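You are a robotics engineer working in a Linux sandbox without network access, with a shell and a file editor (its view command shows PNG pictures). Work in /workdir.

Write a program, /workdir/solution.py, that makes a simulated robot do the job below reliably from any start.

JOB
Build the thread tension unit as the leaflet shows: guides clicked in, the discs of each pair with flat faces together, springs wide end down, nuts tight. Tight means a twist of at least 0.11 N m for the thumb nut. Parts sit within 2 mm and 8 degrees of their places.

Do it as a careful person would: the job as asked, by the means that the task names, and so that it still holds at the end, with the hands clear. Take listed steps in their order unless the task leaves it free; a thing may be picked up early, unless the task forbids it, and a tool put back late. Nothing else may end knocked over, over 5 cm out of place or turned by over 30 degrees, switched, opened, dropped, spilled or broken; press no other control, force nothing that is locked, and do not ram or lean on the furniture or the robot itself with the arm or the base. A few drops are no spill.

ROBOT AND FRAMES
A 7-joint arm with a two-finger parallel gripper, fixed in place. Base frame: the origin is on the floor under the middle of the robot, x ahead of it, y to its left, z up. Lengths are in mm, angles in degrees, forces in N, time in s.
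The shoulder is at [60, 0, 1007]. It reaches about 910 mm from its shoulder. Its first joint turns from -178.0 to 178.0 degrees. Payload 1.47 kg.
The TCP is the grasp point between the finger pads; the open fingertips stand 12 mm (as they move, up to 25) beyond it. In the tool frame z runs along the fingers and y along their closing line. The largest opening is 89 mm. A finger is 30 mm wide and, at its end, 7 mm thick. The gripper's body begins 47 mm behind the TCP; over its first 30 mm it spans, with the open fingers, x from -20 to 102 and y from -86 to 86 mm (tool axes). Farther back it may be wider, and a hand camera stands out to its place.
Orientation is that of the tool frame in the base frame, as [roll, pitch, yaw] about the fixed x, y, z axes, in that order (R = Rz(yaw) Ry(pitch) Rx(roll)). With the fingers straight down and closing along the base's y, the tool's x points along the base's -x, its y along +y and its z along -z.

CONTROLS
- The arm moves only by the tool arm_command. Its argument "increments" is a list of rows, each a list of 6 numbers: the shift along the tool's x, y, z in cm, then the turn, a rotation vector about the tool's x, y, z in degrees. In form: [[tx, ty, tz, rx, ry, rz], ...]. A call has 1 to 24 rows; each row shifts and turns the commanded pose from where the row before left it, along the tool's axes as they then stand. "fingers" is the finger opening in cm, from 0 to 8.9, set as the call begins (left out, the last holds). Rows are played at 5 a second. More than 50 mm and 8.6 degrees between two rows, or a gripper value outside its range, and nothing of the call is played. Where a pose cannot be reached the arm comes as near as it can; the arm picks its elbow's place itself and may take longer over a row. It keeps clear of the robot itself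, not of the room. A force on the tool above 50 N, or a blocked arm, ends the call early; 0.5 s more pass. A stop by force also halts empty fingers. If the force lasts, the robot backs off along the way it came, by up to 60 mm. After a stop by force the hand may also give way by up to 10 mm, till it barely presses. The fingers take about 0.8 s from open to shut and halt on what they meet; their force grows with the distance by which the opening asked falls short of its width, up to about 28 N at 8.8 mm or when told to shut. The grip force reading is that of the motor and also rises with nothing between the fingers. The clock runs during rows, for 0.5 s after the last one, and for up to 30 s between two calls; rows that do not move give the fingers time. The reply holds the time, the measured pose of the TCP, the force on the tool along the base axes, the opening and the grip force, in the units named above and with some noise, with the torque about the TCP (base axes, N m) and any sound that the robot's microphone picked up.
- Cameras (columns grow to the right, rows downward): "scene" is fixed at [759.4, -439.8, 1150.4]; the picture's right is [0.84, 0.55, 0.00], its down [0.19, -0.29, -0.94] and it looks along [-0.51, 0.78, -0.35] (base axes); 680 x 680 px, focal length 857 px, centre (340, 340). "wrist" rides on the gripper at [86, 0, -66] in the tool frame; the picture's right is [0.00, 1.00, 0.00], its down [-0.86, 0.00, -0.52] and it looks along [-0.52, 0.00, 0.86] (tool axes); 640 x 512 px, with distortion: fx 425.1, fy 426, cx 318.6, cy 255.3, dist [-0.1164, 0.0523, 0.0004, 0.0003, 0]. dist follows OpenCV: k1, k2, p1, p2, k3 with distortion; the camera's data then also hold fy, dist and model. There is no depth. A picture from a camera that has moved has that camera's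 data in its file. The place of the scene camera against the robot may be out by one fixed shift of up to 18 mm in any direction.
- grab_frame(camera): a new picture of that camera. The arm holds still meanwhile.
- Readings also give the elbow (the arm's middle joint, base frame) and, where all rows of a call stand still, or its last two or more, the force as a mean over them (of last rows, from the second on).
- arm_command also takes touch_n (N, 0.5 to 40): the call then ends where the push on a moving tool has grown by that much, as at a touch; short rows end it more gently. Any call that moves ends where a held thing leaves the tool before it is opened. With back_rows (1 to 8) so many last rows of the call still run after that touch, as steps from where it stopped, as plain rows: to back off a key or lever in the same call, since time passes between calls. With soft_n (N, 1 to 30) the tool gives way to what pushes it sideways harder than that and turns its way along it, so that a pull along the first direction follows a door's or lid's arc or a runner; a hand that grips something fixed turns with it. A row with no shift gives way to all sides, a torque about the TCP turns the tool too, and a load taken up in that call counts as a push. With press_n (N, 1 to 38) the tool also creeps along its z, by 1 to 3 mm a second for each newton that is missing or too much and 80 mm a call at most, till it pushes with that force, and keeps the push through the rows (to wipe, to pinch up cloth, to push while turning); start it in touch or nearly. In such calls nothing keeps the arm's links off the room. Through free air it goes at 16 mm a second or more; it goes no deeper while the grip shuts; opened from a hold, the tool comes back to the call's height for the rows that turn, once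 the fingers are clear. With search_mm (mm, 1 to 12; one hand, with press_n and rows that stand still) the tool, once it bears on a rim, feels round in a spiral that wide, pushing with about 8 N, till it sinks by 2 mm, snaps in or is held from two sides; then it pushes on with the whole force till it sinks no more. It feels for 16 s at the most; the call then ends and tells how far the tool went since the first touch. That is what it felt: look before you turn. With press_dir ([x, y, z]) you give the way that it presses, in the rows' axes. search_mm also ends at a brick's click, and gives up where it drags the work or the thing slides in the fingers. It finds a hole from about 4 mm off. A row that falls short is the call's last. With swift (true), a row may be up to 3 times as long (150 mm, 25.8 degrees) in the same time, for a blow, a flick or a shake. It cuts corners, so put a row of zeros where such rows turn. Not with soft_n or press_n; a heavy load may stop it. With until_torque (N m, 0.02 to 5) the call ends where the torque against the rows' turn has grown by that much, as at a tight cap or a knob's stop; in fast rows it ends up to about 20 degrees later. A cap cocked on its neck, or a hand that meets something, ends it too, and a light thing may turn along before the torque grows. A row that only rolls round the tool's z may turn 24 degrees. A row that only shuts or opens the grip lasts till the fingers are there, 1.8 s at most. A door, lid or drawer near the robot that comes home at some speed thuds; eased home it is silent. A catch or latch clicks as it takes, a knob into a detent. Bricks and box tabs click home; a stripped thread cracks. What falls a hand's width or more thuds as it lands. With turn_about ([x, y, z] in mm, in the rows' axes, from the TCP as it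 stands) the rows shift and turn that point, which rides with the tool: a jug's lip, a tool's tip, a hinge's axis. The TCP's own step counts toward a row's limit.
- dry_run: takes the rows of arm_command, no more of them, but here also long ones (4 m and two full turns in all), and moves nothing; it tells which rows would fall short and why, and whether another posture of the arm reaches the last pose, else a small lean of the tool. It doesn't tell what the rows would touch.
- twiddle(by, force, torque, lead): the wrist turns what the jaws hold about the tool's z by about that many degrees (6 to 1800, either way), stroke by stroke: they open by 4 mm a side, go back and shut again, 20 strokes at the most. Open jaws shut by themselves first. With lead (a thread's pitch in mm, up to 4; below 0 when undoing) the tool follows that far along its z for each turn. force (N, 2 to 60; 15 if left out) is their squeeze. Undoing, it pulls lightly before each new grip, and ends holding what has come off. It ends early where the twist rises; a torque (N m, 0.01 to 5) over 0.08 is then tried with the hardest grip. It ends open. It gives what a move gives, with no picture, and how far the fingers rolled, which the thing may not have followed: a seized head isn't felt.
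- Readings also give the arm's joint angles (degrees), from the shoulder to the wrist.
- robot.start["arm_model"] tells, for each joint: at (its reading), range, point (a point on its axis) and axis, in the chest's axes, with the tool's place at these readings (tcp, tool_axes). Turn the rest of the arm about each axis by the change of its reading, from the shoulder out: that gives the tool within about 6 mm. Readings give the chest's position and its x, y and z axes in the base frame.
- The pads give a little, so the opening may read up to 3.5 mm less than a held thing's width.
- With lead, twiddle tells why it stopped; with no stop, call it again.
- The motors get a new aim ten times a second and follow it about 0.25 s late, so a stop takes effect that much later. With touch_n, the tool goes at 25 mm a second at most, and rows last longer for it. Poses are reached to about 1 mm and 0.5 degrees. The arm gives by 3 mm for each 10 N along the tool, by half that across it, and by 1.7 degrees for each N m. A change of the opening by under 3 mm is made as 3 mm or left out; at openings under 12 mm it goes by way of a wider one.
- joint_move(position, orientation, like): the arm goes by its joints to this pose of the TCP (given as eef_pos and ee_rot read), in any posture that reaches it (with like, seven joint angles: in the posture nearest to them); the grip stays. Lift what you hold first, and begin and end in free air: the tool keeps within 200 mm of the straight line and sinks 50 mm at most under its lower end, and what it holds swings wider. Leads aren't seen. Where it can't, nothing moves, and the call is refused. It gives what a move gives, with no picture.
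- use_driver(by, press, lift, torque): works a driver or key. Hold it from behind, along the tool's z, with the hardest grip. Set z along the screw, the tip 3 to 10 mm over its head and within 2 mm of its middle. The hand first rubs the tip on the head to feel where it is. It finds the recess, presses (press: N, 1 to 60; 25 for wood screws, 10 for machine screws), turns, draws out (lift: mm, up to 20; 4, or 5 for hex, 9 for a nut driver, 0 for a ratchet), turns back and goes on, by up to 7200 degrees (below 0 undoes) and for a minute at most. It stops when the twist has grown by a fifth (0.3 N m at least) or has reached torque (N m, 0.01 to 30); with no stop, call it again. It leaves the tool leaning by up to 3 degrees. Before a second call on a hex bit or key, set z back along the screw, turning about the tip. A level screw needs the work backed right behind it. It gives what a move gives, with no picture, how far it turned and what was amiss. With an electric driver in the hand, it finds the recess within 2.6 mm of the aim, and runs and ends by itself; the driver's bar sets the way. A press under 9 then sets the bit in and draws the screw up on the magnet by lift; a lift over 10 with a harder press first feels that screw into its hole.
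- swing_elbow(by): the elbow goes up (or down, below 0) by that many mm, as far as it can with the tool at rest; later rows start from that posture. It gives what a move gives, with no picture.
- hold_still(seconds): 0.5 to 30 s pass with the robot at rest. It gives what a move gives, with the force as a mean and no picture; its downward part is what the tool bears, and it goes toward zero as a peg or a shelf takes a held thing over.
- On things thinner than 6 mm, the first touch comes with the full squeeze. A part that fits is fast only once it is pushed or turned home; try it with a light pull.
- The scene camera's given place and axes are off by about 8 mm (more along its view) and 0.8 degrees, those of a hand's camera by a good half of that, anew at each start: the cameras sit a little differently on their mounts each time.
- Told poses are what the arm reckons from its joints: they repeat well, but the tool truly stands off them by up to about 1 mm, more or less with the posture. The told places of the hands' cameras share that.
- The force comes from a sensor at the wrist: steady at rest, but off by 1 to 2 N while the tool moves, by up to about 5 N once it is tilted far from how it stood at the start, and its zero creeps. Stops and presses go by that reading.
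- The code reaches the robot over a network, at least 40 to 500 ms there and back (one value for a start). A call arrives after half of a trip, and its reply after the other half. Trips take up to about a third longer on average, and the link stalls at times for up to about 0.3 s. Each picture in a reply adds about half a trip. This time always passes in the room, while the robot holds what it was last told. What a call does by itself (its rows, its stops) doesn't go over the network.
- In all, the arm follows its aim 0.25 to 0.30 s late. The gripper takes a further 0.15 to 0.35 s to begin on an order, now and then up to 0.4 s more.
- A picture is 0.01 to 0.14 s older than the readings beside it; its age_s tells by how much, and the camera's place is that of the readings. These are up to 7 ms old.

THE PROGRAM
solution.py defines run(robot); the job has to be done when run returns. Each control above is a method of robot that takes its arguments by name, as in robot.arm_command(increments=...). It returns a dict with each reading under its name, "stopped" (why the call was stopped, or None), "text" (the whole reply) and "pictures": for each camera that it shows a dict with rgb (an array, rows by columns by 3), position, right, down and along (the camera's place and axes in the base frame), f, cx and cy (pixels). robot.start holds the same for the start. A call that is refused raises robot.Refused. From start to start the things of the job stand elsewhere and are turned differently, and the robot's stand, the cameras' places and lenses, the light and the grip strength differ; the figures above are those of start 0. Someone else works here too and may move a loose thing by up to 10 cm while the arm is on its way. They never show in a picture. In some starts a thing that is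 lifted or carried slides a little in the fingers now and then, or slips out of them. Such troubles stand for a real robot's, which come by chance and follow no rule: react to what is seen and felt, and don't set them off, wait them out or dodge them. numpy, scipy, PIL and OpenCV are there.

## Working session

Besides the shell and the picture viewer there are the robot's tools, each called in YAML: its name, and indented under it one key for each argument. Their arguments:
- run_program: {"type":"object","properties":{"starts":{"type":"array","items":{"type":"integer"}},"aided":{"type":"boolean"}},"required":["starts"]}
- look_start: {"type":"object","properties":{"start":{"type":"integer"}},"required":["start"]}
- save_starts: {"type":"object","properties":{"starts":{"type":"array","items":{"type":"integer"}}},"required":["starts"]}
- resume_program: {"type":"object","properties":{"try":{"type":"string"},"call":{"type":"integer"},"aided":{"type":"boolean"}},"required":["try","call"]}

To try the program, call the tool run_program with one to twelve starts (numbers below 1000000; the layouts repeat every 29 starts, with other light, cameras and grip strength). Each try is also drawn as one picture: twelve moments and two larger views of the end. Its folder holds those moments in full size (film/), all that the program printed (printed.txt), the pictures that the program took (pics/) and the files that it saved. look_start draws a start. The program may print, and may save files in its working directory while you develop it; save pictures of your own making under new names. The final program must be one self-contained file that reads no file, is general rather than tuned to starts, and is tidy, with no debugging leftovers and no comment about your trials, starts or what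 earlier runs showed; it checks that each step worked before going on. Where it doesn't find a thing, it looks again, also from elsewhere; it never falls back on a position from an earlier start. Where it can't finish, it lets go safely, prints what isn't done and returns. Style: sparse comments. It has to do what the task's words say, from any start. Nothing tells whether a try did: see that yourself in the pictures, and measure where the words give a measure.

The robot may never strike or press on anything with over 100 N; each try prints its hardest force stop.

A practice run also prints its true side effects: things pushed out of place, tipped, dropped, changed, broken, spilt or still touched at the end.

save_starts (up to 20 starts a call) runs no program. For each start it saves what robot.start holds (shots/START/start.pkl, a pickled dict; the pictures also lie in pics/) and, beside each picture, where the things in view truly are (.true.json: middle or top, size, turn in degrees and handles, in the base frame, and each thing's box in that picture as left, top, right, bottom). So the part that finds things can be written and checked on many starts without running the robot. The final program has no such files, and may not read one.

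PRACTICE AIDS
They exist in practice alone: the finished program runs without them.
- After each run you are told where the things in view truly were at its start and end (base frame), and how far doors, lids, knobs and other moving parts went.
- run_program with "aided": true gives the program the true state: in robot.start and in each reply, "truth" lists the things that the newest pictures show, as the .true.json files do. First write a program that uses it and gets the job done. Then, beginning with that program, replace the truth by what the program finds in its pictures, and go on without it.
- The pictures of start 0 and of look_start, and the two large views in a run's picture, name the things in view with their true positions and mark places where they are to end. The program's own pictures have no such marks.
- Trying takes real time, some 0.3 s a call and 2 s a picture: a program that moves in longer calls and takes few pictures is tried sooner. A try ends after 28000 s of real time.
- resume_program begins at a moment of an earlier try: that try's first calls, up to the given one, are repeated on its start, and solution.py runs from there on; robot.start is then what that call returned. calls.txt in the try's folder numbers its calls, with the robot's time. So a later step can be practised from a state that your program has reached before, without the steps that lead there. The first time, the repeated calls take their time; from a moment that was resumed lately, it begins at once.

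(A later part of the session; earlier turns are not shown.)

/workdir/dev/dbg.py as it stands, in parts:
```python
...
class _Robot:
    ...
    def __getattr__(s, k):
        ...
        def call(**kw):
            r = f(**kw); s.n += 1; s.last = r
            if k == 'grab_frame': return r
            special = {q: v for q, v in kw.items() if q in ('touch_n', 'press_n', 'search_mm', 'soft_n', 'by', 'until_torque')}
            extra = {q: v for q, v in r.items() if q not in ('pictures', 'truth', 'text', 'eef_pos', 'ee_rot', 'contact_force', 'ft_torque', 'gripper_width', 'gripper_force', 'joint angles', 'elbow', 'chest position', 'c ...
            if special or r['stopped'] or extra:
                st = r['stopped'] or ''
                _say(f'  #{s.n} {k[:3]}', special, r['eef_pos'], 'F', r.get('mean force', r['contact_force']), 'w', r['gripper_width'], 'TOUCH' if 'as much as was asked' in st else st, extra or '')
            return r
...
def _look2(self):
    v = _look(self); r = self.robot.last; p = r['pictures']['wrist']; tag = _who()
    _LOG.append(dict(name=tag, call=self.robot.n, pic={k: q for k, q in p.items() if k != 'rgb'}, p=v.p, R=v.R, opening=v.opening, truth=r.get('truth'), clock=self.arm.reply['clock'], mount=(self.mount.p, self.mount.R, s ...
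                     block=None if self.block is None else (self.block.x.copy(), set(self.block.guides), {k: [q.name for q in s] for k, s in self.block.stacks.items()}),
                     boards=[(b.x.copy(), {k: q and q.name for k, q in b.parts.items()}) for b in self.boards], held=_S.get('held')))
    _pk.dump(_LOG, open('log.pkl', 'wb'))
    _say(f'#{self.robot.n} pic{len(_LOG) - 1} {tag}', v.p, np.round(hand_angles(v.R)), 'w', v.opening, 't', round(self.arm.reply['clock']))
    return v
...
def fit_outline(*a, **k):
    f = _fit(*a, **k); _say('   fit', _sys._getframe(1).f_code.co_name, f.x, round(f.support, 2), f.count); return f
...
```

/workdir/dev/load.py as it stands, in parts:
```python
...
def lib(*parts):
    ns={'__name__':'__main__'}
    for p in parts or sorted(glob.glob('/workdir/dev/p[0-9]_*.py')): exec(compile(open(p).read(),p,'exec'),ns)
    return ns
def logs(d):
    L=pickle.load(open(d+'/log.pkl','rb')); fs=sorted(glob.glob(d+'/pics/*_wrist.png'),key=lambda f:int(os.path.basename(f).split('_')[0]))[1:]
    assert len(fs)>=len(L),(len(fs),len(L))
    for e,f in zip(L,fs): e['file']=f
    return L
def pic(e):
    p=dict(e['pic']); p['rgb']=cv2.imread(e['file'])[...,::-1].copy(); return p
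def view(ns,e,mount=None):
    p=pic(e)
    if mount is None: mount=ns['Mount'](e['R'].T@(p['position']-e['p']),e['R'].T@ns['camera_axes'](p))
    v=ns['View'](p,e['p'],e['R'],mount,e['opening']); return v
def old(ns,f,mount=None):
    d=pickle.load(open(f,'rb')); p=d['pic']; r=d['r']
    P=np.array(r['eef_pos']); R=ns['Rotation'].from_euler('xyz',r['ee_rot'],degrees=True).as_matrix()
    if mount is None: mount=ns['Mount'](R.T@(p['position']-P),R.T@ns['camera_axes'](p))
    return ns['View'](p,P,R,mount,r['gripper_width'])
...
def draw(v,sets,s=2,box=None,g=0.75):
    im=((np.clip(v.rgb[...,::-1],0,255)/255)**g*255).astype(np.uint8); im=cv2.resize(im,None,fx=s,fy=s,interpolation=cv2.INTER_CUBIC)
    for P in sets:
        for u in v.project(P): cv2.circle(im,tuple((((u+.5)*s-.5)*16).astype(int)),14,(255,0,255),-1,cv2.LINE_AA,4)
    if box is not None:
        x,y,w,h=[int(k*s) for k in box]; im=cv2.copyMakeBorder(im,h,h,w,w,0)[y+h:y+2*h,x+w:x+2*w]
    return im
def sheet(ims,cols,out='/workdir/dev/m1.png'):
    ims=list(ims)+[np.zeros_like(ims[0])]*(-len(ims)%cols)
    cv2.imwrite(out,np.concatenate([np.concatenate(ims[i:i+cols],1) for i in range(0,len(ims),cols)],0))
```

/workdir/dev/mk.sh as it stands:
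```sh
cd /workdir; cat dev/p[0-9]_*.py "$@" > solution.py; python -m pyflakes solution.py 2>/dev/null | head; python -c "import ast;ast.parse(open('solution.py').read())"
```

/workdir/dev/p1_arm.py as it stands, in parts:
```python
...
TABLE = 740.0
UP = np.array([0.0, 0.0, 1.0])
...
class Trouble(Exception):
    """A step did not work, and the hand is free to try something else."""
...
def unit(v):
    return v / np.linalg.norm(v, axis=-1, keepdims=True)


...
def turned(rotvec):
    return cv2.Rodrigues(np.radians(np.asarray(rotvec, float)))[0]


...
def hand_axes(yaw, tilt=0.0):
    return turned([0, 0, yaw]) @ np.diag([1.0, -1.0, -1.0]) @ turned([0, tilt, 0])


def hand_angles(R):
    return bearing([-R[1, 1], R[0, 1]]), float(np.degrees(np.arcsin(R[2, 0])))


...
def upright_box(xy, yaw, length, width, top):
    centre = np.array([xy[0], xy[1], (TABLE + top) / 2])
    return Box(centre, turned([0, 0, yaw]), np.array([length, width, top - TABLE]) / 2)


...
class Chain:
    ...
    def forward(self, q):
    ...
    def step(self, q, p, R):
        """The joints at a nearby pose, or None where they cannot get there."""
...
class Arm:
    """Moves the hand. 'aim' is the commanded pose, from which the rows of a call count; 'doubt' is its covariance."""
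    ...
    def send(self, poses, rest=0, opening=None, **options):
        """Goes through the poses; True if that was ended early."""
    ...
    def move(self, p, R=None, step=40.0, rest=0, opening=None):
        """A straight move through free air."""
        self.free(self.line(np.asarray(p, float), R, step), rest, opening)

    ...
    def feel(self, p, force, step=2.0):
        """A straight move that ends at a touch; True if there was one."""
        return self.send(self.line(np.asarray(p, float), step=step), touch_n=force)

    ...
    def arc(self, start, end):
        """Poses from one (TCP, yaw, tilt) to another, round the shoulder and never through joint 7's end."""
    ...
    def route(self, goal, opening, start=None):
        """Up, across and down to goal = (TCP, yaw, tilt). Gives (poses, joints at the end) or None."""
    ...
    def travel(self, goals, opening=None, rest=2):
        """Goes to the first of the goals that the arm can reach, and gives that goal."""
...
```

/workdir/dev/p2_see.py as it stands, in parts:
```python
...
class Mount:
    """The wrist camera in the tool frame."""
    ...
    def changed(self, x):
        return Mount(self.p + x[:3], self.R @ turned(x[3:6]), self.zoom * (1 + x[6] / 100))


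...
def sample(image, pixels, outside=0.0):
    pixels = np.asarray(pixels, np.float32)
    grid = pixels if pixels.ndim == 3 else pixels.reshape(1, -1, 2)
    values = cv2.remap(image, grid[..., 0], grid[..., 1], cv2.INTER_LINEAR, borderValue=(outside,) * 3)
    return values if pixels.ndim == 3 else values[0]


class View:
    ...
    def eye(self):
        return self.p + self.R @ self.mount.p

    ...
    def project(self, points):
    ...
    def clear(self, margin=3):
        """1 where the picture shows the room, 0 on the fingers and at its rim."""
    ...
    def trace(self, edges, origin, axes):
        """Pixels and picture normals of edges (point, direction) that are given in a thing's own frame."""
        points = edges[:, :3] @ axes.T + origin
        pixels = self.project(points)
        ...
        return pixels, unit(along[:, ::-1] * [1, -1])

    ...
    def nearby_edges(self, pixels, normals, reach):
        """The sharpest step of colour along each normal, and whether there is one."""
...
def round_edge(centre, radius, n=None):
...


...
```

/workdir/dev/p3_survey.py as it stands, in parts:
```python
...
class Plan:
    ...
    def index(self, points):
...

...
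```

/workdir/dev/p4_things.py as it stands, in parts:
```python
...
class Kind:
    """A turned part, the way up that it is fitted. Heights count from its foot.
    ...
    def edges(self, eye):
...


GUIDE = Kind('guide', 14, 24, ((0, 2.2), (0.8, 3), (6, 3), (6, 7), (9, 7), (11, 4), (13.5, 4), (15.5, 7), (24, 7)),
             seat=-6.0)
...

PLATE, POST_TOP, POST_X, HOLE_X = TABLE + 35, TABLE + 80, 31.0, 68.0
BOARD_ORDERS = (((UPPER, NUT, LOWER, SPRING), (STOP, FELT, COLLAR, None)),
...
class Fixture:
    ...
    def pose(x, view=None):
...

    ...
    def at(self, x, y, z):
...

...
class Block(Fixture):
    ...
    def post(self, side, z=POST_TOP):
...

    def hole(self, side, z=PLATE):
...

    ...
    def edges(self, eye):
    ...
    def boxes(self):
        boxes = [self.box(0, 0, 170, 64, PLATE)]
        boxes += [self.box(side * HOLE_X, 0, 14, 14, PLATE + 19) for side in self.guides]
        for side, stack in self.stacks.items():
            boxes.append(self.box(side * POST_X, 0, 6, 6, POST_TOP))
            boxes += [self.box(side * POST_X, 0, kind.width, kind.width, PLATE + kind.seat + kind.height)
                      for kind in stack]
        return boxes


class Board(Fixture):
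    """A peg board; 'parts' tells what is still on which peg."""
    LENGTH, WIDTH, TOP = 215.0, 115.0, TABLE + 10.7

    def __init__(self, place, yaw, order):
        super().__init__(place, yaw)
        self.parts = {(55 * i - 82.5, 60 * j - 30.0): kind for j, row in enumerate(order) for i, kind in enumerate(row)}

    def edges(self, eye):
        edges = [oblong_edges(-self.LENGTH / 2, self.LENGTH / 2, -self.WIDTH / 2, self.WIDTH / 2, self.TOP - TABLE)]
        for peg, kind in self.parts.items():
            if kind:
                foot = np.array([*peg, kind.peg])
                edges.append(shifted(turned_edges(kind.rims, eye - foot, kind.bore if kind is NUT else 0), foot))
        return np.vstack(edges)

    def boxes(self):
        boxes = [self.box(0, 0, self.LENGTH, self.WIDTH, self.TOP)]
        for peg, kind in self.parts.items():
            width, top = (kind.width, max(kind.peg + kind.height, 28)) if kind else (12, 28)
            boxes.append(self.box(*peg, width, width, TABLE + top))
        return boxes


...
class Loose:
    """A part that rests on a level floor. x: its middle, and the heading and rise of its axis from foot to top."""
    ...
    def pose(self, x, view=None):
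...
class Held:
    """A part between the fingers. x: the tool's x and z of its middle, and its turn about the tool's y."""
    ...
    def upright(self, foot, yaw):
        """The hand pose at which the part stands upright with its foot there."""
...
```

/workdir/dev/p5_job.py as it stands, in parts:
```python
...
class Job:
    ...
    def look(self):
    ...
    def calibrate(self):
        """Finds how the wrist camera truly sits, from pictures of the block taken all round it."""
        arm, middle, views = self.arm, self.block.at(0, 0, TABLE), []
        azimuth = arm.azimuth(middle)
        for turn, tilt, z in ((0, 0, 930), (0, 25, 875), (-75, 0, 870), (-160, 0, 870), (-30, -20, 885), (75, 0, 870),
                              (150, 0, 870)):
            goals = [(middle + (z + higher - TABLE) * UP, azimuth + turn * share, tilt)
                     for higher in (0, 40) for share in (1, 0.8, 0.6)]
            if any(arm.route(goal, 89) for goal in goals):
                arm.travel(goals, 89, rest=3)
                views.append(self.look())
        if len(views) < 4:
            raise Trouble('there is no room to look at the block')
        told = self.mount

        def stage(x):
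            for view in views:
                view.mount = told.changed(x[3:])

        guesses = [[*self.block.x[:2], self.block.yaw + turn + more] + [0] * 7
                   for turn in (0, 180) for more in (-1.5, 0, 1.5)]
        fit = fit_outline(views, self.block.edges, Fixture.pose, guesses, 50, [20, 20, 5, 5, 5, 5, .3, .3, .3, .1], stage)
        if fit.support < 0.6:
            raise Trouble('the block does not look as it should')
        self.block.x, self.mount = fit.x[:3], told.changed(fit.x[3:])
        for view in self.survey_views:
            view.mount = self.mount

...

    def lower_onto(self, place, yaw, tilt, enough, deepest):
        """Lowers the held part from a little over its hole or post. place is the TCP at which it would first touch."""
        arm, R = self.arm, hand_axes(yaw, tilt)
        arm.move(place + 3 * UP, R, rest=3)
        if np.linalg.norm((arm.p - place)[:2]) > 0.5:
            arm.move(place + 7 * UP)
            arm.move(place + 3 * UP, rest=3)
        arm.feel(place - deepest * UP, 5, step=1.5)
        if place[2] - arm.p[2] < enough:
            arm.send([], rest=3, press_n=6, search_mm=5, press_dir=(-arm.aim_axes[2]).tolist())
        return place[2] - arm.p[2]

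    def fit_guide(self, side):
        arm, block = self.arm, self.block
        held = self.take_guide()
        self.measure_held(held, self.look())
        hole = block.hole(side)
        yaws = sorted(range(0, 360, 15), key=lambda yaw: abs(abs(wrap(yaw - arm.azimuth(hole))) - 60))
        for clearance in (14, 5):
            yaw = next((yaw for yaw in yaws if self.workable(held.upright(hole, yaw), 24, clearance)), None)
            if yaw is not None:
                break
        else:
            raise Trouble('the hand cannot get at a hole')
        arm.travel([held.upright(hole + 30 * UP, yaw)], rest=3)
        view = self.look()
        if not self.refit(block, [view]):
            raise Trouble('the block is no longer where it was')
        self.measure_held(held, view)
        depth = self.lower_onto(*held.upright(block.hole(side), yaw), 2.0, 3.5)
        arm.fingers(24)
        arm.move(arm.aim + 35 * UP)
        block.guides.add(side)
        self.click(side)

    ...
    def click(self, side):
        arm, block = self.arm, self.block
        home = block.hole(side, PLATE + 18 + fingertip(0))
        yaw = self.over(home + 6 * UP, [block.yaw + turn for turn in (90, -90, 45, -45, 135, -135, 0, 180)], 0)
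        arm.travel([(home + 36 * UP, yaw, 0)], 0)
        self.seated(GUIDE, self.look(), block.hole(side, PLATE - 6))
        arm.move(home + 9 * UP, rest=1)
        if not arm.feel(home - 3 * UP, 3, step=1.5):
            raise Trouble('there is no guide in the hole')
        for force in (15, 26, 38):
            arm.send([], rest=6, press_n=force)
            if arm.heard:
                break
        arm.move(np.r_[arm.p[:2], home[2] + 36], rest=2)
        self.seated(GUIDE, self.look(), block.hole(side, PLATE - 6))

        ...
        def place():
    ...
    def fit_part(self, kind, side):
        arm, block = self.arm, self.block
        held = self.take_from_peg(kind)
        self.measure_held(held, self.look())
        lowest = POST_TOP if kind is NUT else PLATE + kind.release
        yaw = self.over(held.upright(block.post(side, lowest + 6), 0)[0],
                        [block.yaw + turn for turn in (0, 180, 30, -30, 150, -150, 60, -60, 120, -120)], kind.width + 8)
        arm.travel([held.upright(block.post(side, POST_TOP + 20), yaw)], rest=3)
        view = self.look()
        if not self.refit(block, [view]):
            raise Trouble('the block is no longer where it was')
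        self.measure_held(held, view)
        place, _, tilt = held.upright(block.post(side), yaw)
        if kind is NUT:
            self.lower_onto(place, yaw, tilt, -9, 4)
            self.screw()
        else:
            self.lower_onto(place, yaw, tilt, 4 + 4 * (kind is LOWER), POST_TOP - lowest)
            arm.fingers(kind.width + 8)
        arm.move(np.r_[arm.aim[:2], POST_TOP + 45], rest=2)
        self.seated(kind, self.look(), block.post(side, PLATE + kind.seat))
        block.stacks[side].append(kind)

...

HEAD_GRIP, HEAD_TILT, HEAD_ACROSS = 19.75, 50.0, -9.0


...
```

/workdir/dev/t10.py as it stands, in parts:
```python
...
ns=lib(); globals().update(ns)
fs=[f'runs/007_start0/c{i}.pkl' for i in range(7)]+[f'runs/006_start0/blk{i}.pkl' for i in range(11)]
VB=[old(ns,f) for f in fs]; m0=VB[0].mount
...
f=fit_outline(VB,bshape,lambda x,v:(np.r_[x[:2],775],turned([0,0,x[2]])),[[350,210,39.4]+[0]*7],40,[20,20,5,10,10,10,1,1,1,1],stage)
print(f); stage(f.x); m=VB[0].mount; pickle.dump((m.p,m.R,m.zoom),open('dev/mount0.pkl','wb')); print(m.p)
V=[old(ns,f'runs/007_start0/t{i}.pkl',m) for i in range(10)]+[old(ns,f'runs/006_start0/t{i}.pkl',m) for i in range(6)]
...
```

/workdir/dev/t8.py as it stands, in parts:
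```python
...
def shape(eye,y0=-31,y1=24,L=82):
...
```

```bash
cd /workdir && python dev/tr.py 011 0 8 | cut -c1-150 && cat >> dev/load.py <<'E'
def lview(ns,e,mount=None):
    return ns['View'](pic(e),e['p'],e['R'],mount or ns['Mount'](*e['mount']),e['opening'])
def rundir(k): return glob.glob(f'/workdir/runs/{k}*')[0]
E
sed -i 's/^def _who(n=2).*/def _who(n=3): return "<".join(_sys._getframe(k).f_code.co_name for k in (n - 1, n))/; s/tag = _who()/tag = _who(3)/' dev/dbg.py
sed -i "s/'mean force', 'clock') and not q.startswith(('joints allow', 'stopped in'))/'mean force', 'clock', 'stops so far') and not q.startswith(('joints allow', 'stopped in'))/" dev/dbg.py
cat > dev/t12.py <<'E'
import sys,time; sys.path.insert(0,'dev')
from load import *
ns=lib(); globals().update(ns)
L=logs(rundir('011')); ims=[]
for i,x in ((9,[283.95,308.55,111.49,-4.22]),(10,[283.5,307.03,112.21,-2.6])):
    v=lview(ns,L[i]); p=Loose(GUIDE,740,np.array(x)); o,A=p.pose(p.x); u=v.project(p.centre)
    ims.append(draw(v,[GUIDE.edges((v.eye-o)@A)[:,:3]@A.T+o],5,(u[0]-50,u[1]-55,100,110),1))
for i in (11,12):
    v=lview(ns,L[i]); h=Held(GUIDE,L[i]['held'][1]); o,A=h.pose(h.x,v); u=v.project(o+12*A[:,2])
    ims.append(draw(v,[GUIDE.edges((v.eye-o)@A)[:,:3]@A.T+o],5,(u[0]-50,u[1]-55,100,110),.7))
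sheet(ims,4)
b=Block([349.7,208.95],40.54); o,A=b.pose(b.x); a=draw(v,[b.edges((v.eye-o)@A)[:,:3]@A.T+o],2,(0,180,500,220))
b.x=L[12]['block'][0]; o,A=b.pose(b.x); c=draw(v,[b.edges((v.eye-o)@A)[:,:3]@A.T+o],2,(0,180,500,220))
cv2.imwrite('dev/m1.png',np.r_[cv2.imread('dev/m1.png'),np.concatenate([a,c],1)])
E
python dev/t12.py
```

```text
#5 pic0 _look2<survey [508.8 36.5 1090.6] [5. 35.] w 88.9 t 8
#7 pic1 _look2<survey [400.9 294.6 1090.6] [41. 35.] w 88.9 t 12
#9 pic2 _look2<survey [163.3 438.1 1090.3] [77. 35.] w 88.9 t 15
#11 pic3 _look2<calibrate [348.4 202.2 930.2] [35. 0.] w 88.9 t 20
#13 pic4 _look2<calibrate [347.7 202.6 870.3] [-40. 0.] w 88.9 t 25
#15 pic5 _look2<calibrate [348.4 202. 870.] [-125. -0.] w 88.9 t 29
#17 pic6 _look2<calibrate [348.9 202. 884.7] [5. -20.] w 88.9 t 34
#19 pic7 _look2<calibrate [348.7 201.8 870.] [110. 0.] w 88.9 t 39
#21 pic8 _look2<calibrate [348.6 202. 870.1] [-175. 0.] w 88.9 t 44
 fit calibrate [348.93 210.37 40.04 3.5 -3.87 5.77 -0.11 0.41 -0.83 -0.01] 0.89 1385
 fit refit [159.16 420.01 321.32] 0.77 864
 fit refit [570.77 131.44 141.34] 0.52 1255
== fit_guide [1] call 21
```

View /workdir/dev/m1.png

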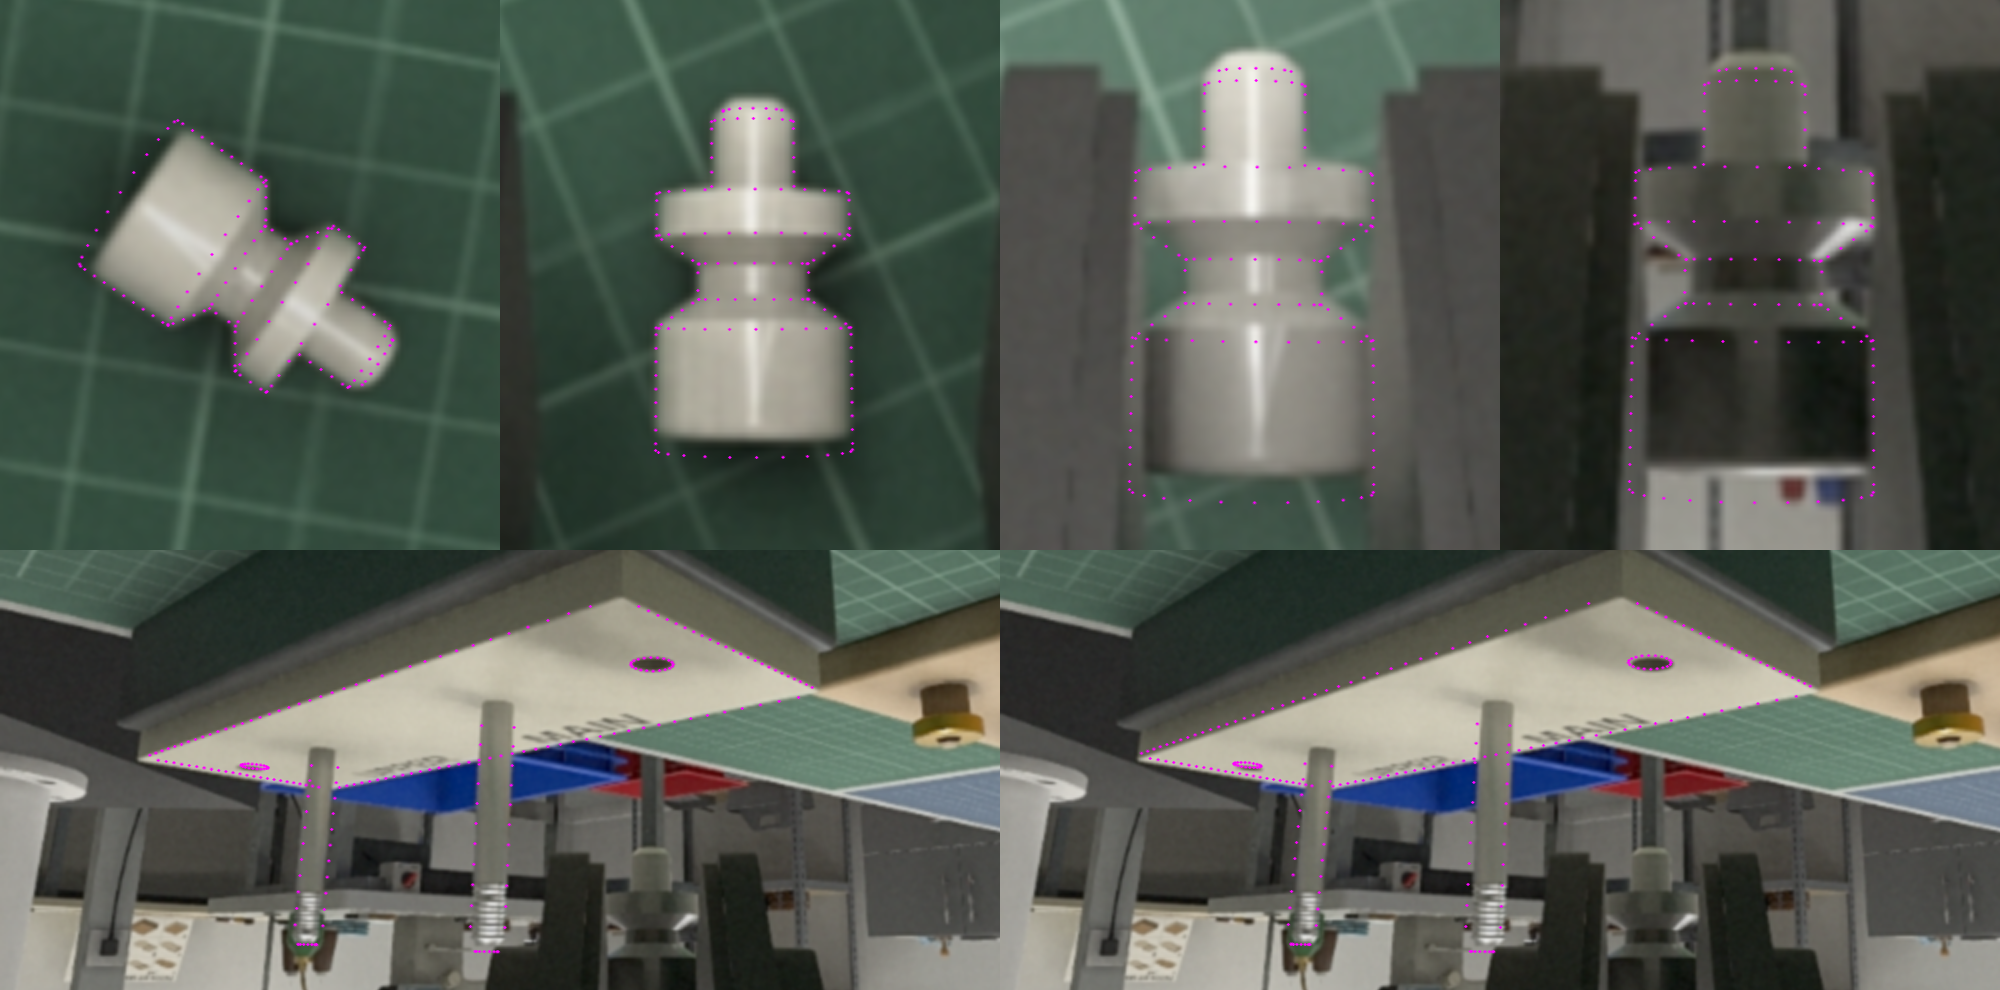

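```bash
cd /workdir && cat > dev/t13.py <<'E'
import sys,time; sys.path.insert(0,'dev')
from load import *
ns=lib(); globals().update(ns)
L=logs(rundir('011'))
fs=[f'runs/007_start0/c{i}.pkl' for i in range(7)]+[f'runs/006_start0/blk{i}.pkl' for i in range(11)]
VB=[old(ns,f) for f in fs]; m0=VB[0].mount
VB+=[lview(ns,L[i],m0) for i in (1,3,4,5,6,7,8,12)]
for v in VB: v.mount=m0
def stage(x):
    for v in VB: v.mount=m0.changed(x[4:])
b=Block([349,210],39.4)
f=fit_outline(VB,b.edges,lambda x,v:(np.r_[x[:2],740+x[3]],turned([0,0,x[2]])),[[349,210,39.4,0]+[0]*7],40,[20,20,5,3,10,10,10,1,1,1,1],stage)
print(f); stage(f.x); m=VB[0].mount; print(m.p)
pickle.dump((m.p,m.R,m.zoom),open('dev/mount0.pkl','wb'))
o,A=np.r_[f.x[:2],740+f.x[3]],turned([0,0,f.x[2]])
def regress(views,pose,feat,dirs):
    rows=[]
    for v in views:
        o,A=pose(v); E=feat((v.eye-o)@A)
        if not len(E): continue
        px,nn=v.trace(E,o,A); fd,ok=v.nearby_edges(px,nn,2.5); ok&=sample(v.clear(1),px)>.99
        rows.append(np.c_[np.array([((v.project((E[:,:3]+d)@A.T+o)-px)*nn).sum(1) for d in dirs(E)]).T,((fd-px)*nn).sum(1)][ok])
    r=np.vstack(rows); s=least_squares(lambda d:np.r_[r[:,:-1]@d-r[:,-1],d*.5],np.zeros(r.shape[1]-1),loss='cauchy',f_scale=.5); return s.x,len(r),(abs(s.fun)<.7).mean().round(2)
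for s in (1,-1):
    c=np.array([31*s,0,80.]); print('tip',regress(VB,lambda v:(o,A),lambda e:round_edge(c,2),lambda E:[*np.eye(3),unit(E[:,:3]-c)]))
    c=np.array([68*s,0,35.]); print('hole',regress(VB,lambda v:(o,A),lambda e:round_edge(c,3.4),lambda E:[*np.eye(3),unit(E[:,:3]-c)]))
for v in VB[-8:]: print(fit_outline([v],b.edges,lambda x,v:(np.r_[x[:2],o[2]],turned([0,0,x[2]])),[f.x[:3]],5).x-f.x[:3])
V=[old(ns,f'runs/006_start0/g{i}.pkl',m) for i in (0,1,3)]+[lview(ns,L[i],m) for i in (9,10)]+[view(ns,e,m) for e in logs(rundir('010'))[:3]]
P=np.array([(0,2.2),(.8,3),(7,3),(7,7),(10,7),(12,4),(14.5,4),(16,7),(23.5,7)])
for it in range(3):
    K=Kind('g',14,24,tuple(map(tuple,P))); part=Loose(K,740.); poses={}
    for v in V:
        g=fit_outline([v],K.edges,part.pose,[[283,307,111,0]],14,[5,5,5,.001]); poses[id(v)]=part.pose(g.x)
        if it==2: print(g)
    for i,(z,r) in enumerate(P.copy()):
        def feat(eye):
            e=K.edges(eye); return e[(abs(e[:,2]-z)<1e-6)&(abs(np.hypot(*e[:,:2].T)-r)<1e-6)]
        if i==2: continue
        d=regress(V,lambda v:poses[id(v)],feat,lambda E:[UP,unit(E[:,:3]*[1,1,0])]); P[i]+=d[0]
        if it==2: print(P[i],d[1:])
    P[2,0]=P[3,0]
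E
python dev/t13.py
```

```text
Fit(x=array([349.12, 210.36,  39.37,   0.61,   2.85,  -2.34,   4.81,  -0.14,   0.07,  -0.16,   0.13]), support=0.8327995954828923, count=5933)
[ 89.42  -2.41 -60.42]
tip (array([ 0.02,  0.05, -0.66, -0.03]), 327, np.float64(0.66))
hole (array([ 0.01,  0.06,  0.17, -0.02]), 376, np.float64(0.82))
tip (array([-0.07, -0.01, -0.63,  0.02]), 324, np.float64(0.58))
hole (array([-0.08,  0.02, -0.05, -0.02]), 403, np.float64(0.74))
[ 0.26 -0.09 -0.01]
[ 0.04  0.26 -0.05]
[-0.09  0.41  0.07]
[ 0.01 -0.02  0.02]
[ 0.31 -0.1   0.03]
[-0.2  -0.23 -0.05]
[ 0.01 -0.33  0.01]
[-0.22  0.04 -0.05]
Fit(x=array([283., 307., 111.,   0.]), support=0.0, count=0)
Fit(x=array([283., 307., 111.,   0.]), support=0.0, count=0)
Fit(x=array([283., 307., 111.,   0.]), support=0.0, count=0)
Fit(x=array([283.78, 307.57, 110.73,  -0.  ]), support=0.8731343283582089, count=134)
Fit(x=array([284.05, 307.06, 110.87,  -0.  ]), support=0.8625954198473282, count=131)
Fit(x=array([284.01, 306.83, 111.03,  -0.  ]), support=0.8805970149253731, count=134)
Fit(x=array([284.01, 307.07, 111.  ,  -0.  ]), support=0.8091603053435115, count=131)
Fit(x=array([284.12, 307.1 , 111.06,  -0.  ]), support=0.8015267175572519, count=131)
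[-0.04  1.8 ] (30, np.float64(1.0))
[-0.1   1.59] (45, np.float64(1.0))
[6.89 6.52] (60, np.float64(0.98))
[9.97 6.07] (65, np.float64(0.96))
[12.04  3.62] (49, np.float64(0.75))
[14.1   3.88] (43, np.float64(0.87))
[15.89  6.63] (58, np.float64(0.7))
[23.91  6.23] (60, np.float64(0.97))
```

```bash
cd /workdir && python - <<'E'
import sys; sys.path.insert(0,'dev')
from load import *
ns=lib(); globals().update(ns)
m=Mount(*pickle.load(open('dev/mount0.pkl','rb')))
for i in (0,1,3):
    v=old(ns,f'runs/006_start0/g{i}.pkl',m); print(v.p,hand_angles(v.R),v.opening,v.project(np.array([283,307,747.])),v.clear().mean())
# why no route to the tilted calibration pose
class R: start=pickle.load(open('shots/0/start.pkl','rb'))
a=Arm(R,lambda:[upright_box((2000,0),0,10,10,800)])
print(a.chain.limits.T)
q=np.array([41,-20,0,120,0,80,0.]); p,Rr,_,_=a.chain.forward(q); here=(p,*hand_angles(Rr))
for goal in ((np.array([348.4,202,930]),35,0),(np.array([348.4,202,875]),35,10),(np.array([348.4,202,875]),35,25)):
    qq=q
    for pp,RR in a.arc(here,goal):
        q2=a.chain.step(qq,pp,RR)
        if q2 is None: print('fail',pp); break
        qq=q2
    print(qq)
E
```

```text
[471.6 281.2 775.2] (172.0, 0.0) 88.9 [ 361.49 -386.  ] 0.8781494
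[470.6 281.4 774.5] (-97.90017453301381, 0.10000000000000003) 88.9 [965.   365.99] 0.8781494
[471.  281.2 775.1] (-7.9996509329090655, -0.09999999999999999) 88.9 [321.75 606.01] 0.8781494
[[-175. -116. -175.   -3. -175.  -95. -175.]
 [ 175.  118.  175.  181.  175.  178.  175.]]
[ 37.98 -20.44  -2.79 143.67  -1.17  56.77   1.  ]
[ 37.54 -21.53  -2.7  157.77  -1.76  33.76   1.32]
[ 36.27 -28.21  -1.99 170.46  -2.9   12.75   1.99]
```

```bash
cd /workdir && python - <<'E'
import re
s=open('dev/p4_things.py').read()
a=s.index("GUIDE = Kind("); b=s.index("STACK = ")
s=s[:a]+'''GUIDE = Kind('guide', 14, 24, ((0, 1.8), (1.2, 3), (7, 3), (7, 7), (10, 7), (12, 4), (14.2, 4), (16, 7), (23.7, 7)),
             seat=-7.0)
FELT = Kind('felt washer', 18, 5, ((0.2, 8.85), (4.8, 8.8)), 3.4, grip=-1.0, release=2.5)
LOWER = Kind('lower disc', 30, 5, ((0, 14.8), (1.5, 15)), grip=-2.5, peg=18.0, seat=2.2, release=4.5)
UPPER = Kind('upper disc', 30, 5, ((3.2, 14.8), (4.8, 15)), grip=0.0, seat=7.2, release=9.0)
COLLAR = Kind('brass collar', 18.6, 5, ((0.2, 9.3), (4.9, 9.1)), 3.4, grip=-1.0, seat=9.2, release=15.0)
SPRING = Kind('cone spring', 20, 15, ((1.3, 9.4), (15, 5.8)), grip=-2.0, seat=14.2, release=16.5)
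STOP = Kind('stop washer', 18, 4, ((0, 8.8), (3.6, 8.8)), 3.4, grip=-1.5, seat=29.0, release=31.0)
NUT = Kind('thumb nut', 24, 14, ((3.6, 11.7), (13.8, 11.6)), 3.3, grip=2.0, seat=33.0)
'''+s[b:]
s=s.replace("TABLE + 35, TABLE + 80","TABLE + 35.6, TABLE + 80").replace("TABLE + 10.7","TABLE + 11")
s=s.replace("PLATE + 19)","PLATE + 18.5)")
open('dev/p4_things.py','w').write(s)
s=open('dev/p5_job.py').read()
a=s.index("        arm, middle, views = self.arm"); b=s.index("        if len(views) < 4:")
s=s[:a]+'''        arm, views = self.arm, []
        azimuth = arm.azimuth(self.block.at(0, 0, TABLE))
        for along, turn, tilt, z in ((0, 0, 10, 930), (50, -30, 20, 875), (-50, -75, 0, 870), (50, -160, 0, 870),
                                     (-30, -20, -25, 885), (50, 75, 0, 870), (-50, 150, 0, 870), (0, 100, 25, 875)):
            goals = [(self.block.at(along, 0, z + higher), azimuth + turn * share, tilt * share)
                     for higher in (0, 40) for share in (1, 0.8, 0.6)]
            if any(arm.route(goal, 89) for goal in goals):
                arm.travel(goals, 89, rest=3)
                views.append(self.look())
'''+s[b:]
s=s.replace('''        told = self.mount

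''','''        told, views = self.mount, views + self.survey_views[1:2]

''')
a=s.index("    def lower_onto("); b=s.index("    def fit_guide(")
s=s[:a]+'''    def lower_onto(self, place, yaw, tilt, enough, force):
        """Feels the held part into its hole or onto its post. place is the TCP at which the two would first meet."""
        arm, R = self.arm, hand_axes(yaw, tilt)
        for x, y in PROBES:
            spot = place + turned([0, 0, yaw]) @ [x, y, 0]
            arm.move(spot + 2.5 * UP, R, rest=3)
            if np.linalg.norm((arm.p - spot)[:2]) > 0.5:
                arm.move(spot + 6 * UP)
                arm.move(spot + 2.5 * UP, rest=3)
            arm.feel(spot - (enough + 1.5) * UP, force, step=0.8)
            if place[2] - arm.p[2] > enough:
                return place[2] - arm.p[2]
            arm.move(np.r_[arm.aim[:2], max(arm.p[2], place[2]) + 4])
        raise Trouble('the part does not go in')

'''+s[b:]
s=s.replace("depth = self.lower_onto(*held.upright(block.hole(side), yaw), 2.0, 3.5)","self.lower_onto(*held.upright(block.hole(side), yaw), 1.8, 5)")
s=s.replace("PLATE - 6)","PLATE - 7)").replace("PLATE + 18 +","PLATE + 17 +")
s=s.replace('''            self.lower_onto(place, yaw, tilt, -9, 4)
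''','''            arm.move(place + 2.5 * UP, rest=3)
            arm.feel(place - 6 * UP, 4, step=0.8)
''')
s=s.replace('''            self.lower_onto(place, yaw, tilt, 4 + 4 * (kind is LOWER), POST_TOP - lowest)
''','''            self.lower_onto(place, yaw, tilt, 7 if kind is LOWER else 4, 8)
            bottom = place[2] - (POST_TOP - lowest)
            for _ in range(3):
                if not arm.feel(np.r_[arm.aim[:2], bottom], 6, step=2.5) or arm.p[2] < bottom + 3:
                    break
                arm.send([], rest=3)
''')
s=s.replace("HEAD_GRIP, HEAD_TILT","PROBES = [(0, 0), (1.7, 0), (-1.7, 0), (0.8, 1.3), (-0.8, -1.3), (0.8, -1.3), (-0.8, 1.3), (3.4, 0), (-3.4, 0)]\nHEAD_GRIP, HEAD_TILT",) if False else s.replace("\nHEAD_GRIP, HEAD_TILT, HEAD_ACROSS =","\nPROBES = [(0, 0), (1.7, 0), (-1.7, 0), (0.8, 1.3), (-0.8, -1.3), (0.8, -1.3), (-0.8, 1.3), (3.4, 0), (-3.4, 0)]\nHEAD_GRIP, HEAD_TILT, HEAD_ACROSS =")
open('dev/p5_job.py','w').write(s)
s=open('dev/dbg.py').read()
s=s.replace("if special or r['stopped'] or extra:","if special or r['stopped'] or extra or 'mean force' in r and 'fingers' not in kw and not np.any(np.abs(kw['increments']) > 1e-9) and len(kw['increments']) > 1:")
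open('dev/dbg.py','w').write(s)
E
sh dev/mk.sh dev/dbg.py
```

```text
(no output)
```

run_program:
  starts: [0]
  aided: true

```text
start 0: the program ran to its end; ended at 63 s after 29 calls; force stops 0; side effects: none; picture: runs/012_start0/film.png
truly, at the start (base frame, mm): tension block middle [349.0, 209.0, 780.0], turned 39.0 degrees; felt washer middle [153.0, 460.0, 763.0], turned 141.0 degrees; tension disc middle [158.0, 379.0, 760.0], turned 141.0 degrees; tension disc middle [73.0, 449.0, 763.0], turned 141.0 degrees; brass collar middle [196.0, 426.0, 763.0], turned 141.0 degrees; cone spring middle [201.0, 344.0, 768.0], turned 141.0 degrees; stop washer middle [111.0, 495.0, 763.0], turned 141.0 degrees; felt washer middle [526.0, 127.0, 763.0], turned 141.0 degrees; tension disc middle [521.0, 208.0, 760.0], turned 141.0 degrees; tension disc middle [606.0, 138.0, 763.0], turned 141.0 degrees; brass collar middle [483.0, 161.0, 763.0], turned 141.0 degrees; cone spring middle [568.0, 92.0, 768.0], turned 141.0 degrees; stop washer middle [611.0, 57.0, 763.0], turned 141.0 degrees; thumb nut middle [116.0, 414.0, 768.0], turned 141.0 degrees; thread guide middle [283.0, 307.0, 747.0], turned -69.0 degrees; thumb nut middle [564.0, 173.0, 768.0], turned 141.0 degrees
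truly, at the end (base frame, mm): tension block middle [349.0, 209.0, 780.0], turned 39.0 degrees; felt washer middle [153.0, 460.0, 763.0], turned 141.0 degrees; tension disc middle [158.0, 379.0, 760.0], turned 141.0 degrees; tension disc middle [73.0, 449.0, 763.0], turned 141.0 degrees; brass collar middle [196.0, 426.0, 763.0], turned 141.0 degrees; cone spring middle [201.0, 344.0, 768.0], turned 141.0 degrees; stop washer middle [111.0, 495.0, 763.0], turned 141.0 degrees; felt washer middle [526.0, 127.0, 763.0], turned 141.0 degrees; tension disc middle [521.0, 208.0, 760.0], turned 141.0 degrees; tension disc middle [606.0, 138.0, 763.0], turned 141.0 degrees; brass collar middle [483.0, 161.0, 763.0], turned 141.0 degrees; cone spring middle [568.0, 92.0, 768.0], turned 141.0 degrees; stop washer middle [611.0, 57.0, 763.0], turned 141.0 degrees; thumb nut middle [116.0, 414.0, 768.0], turned 141.0 degrees; thread guide middle [283.0, 307.0, 747.0], turned -69.0 degrees; thumb nut middle [564.0, 173.0, 768.0], turned 141.0 degrees
Not done: a pose was out of reach
```

```bash
cd /workdir && python dev/tr.py 012 7 | cut -c1-400; tail -3 runs/012_start0/calls.txt | cut -c1-600
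```

```text
#19 pic7 _look2<calibrate [326. 182.9 885.] [15. -25.] w 88.9 t 37
#21 pic8 _look2<calibrate [386.8 234.5 870.3] [110. 0.] w 88.9 t 42
#23 pic9 _look2<calibrate [310.7 170.7 870.4] [-175. 0.] w 88.9 t 46
#25 pic10 _look2<calibrate [348.4 202.7 875.1] [135. 25.] w 88.9 t 49
 fit calibrate [349.05 210.39 39.33 3.95 -2.58 4.1 -0.09 -0.02 -0.22 0.51] 0.91 1956
 fit refit [156.38 420.46 320.77] 0.9 849
 fit refit [566.67 131.86 140.77] 0.89 1244
== fit_guide [1] call 25
#27 pic11 _look2<look_at [255.3 275.2 823.3] [55. 25.] w 88.9 t 55 | true [283, 307, 747] tilt 90 tool [5.8, 4.7, 86.9]
 fit recognise [283.91 307.29 111.13 -0.66] 0.89 141
 #28 arm {} [269.2, 306.5, 823.2] F [0.4, -2.5, 1.5] w 25.8 {'out of reach, approached as far as the arm can': "row 11 (row 11: the arm would meet the robot's body; short by 3.0 mm and 7.0 degrees)"}
 TROUBLE in fit_guide a pose was out of reach
27 55.4 s grab_frame
28 61.0 s arm_command
29 62.6 s arm_command
```

```bash
cd /workdir && grep -h -i -o ".\{0,120\}fall short.\{0,260\}" runs/00*/printed.txt | head -6; grep -h "dry_run" runs/00*/solution.py | head -3
```

```text
{'stopped': None, 'text': 'would fall short: row 3 (row 3: joint 7 at its end (1 is at the shoulder); short by 0.0 mm and 34.0 degrees; another posture of the arm reaches the last pose)', 'would fall short': 'row 3 (row 3: joint 7 at its end (1 is at the shoulder); short by 0.0 mm and 34.0 degrees; ano
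    print(robot.dry_run(increments=[[0,0,10,0,0,0],[0,0,0,0,0,170],[0,0,0,0,0,100]]))
```

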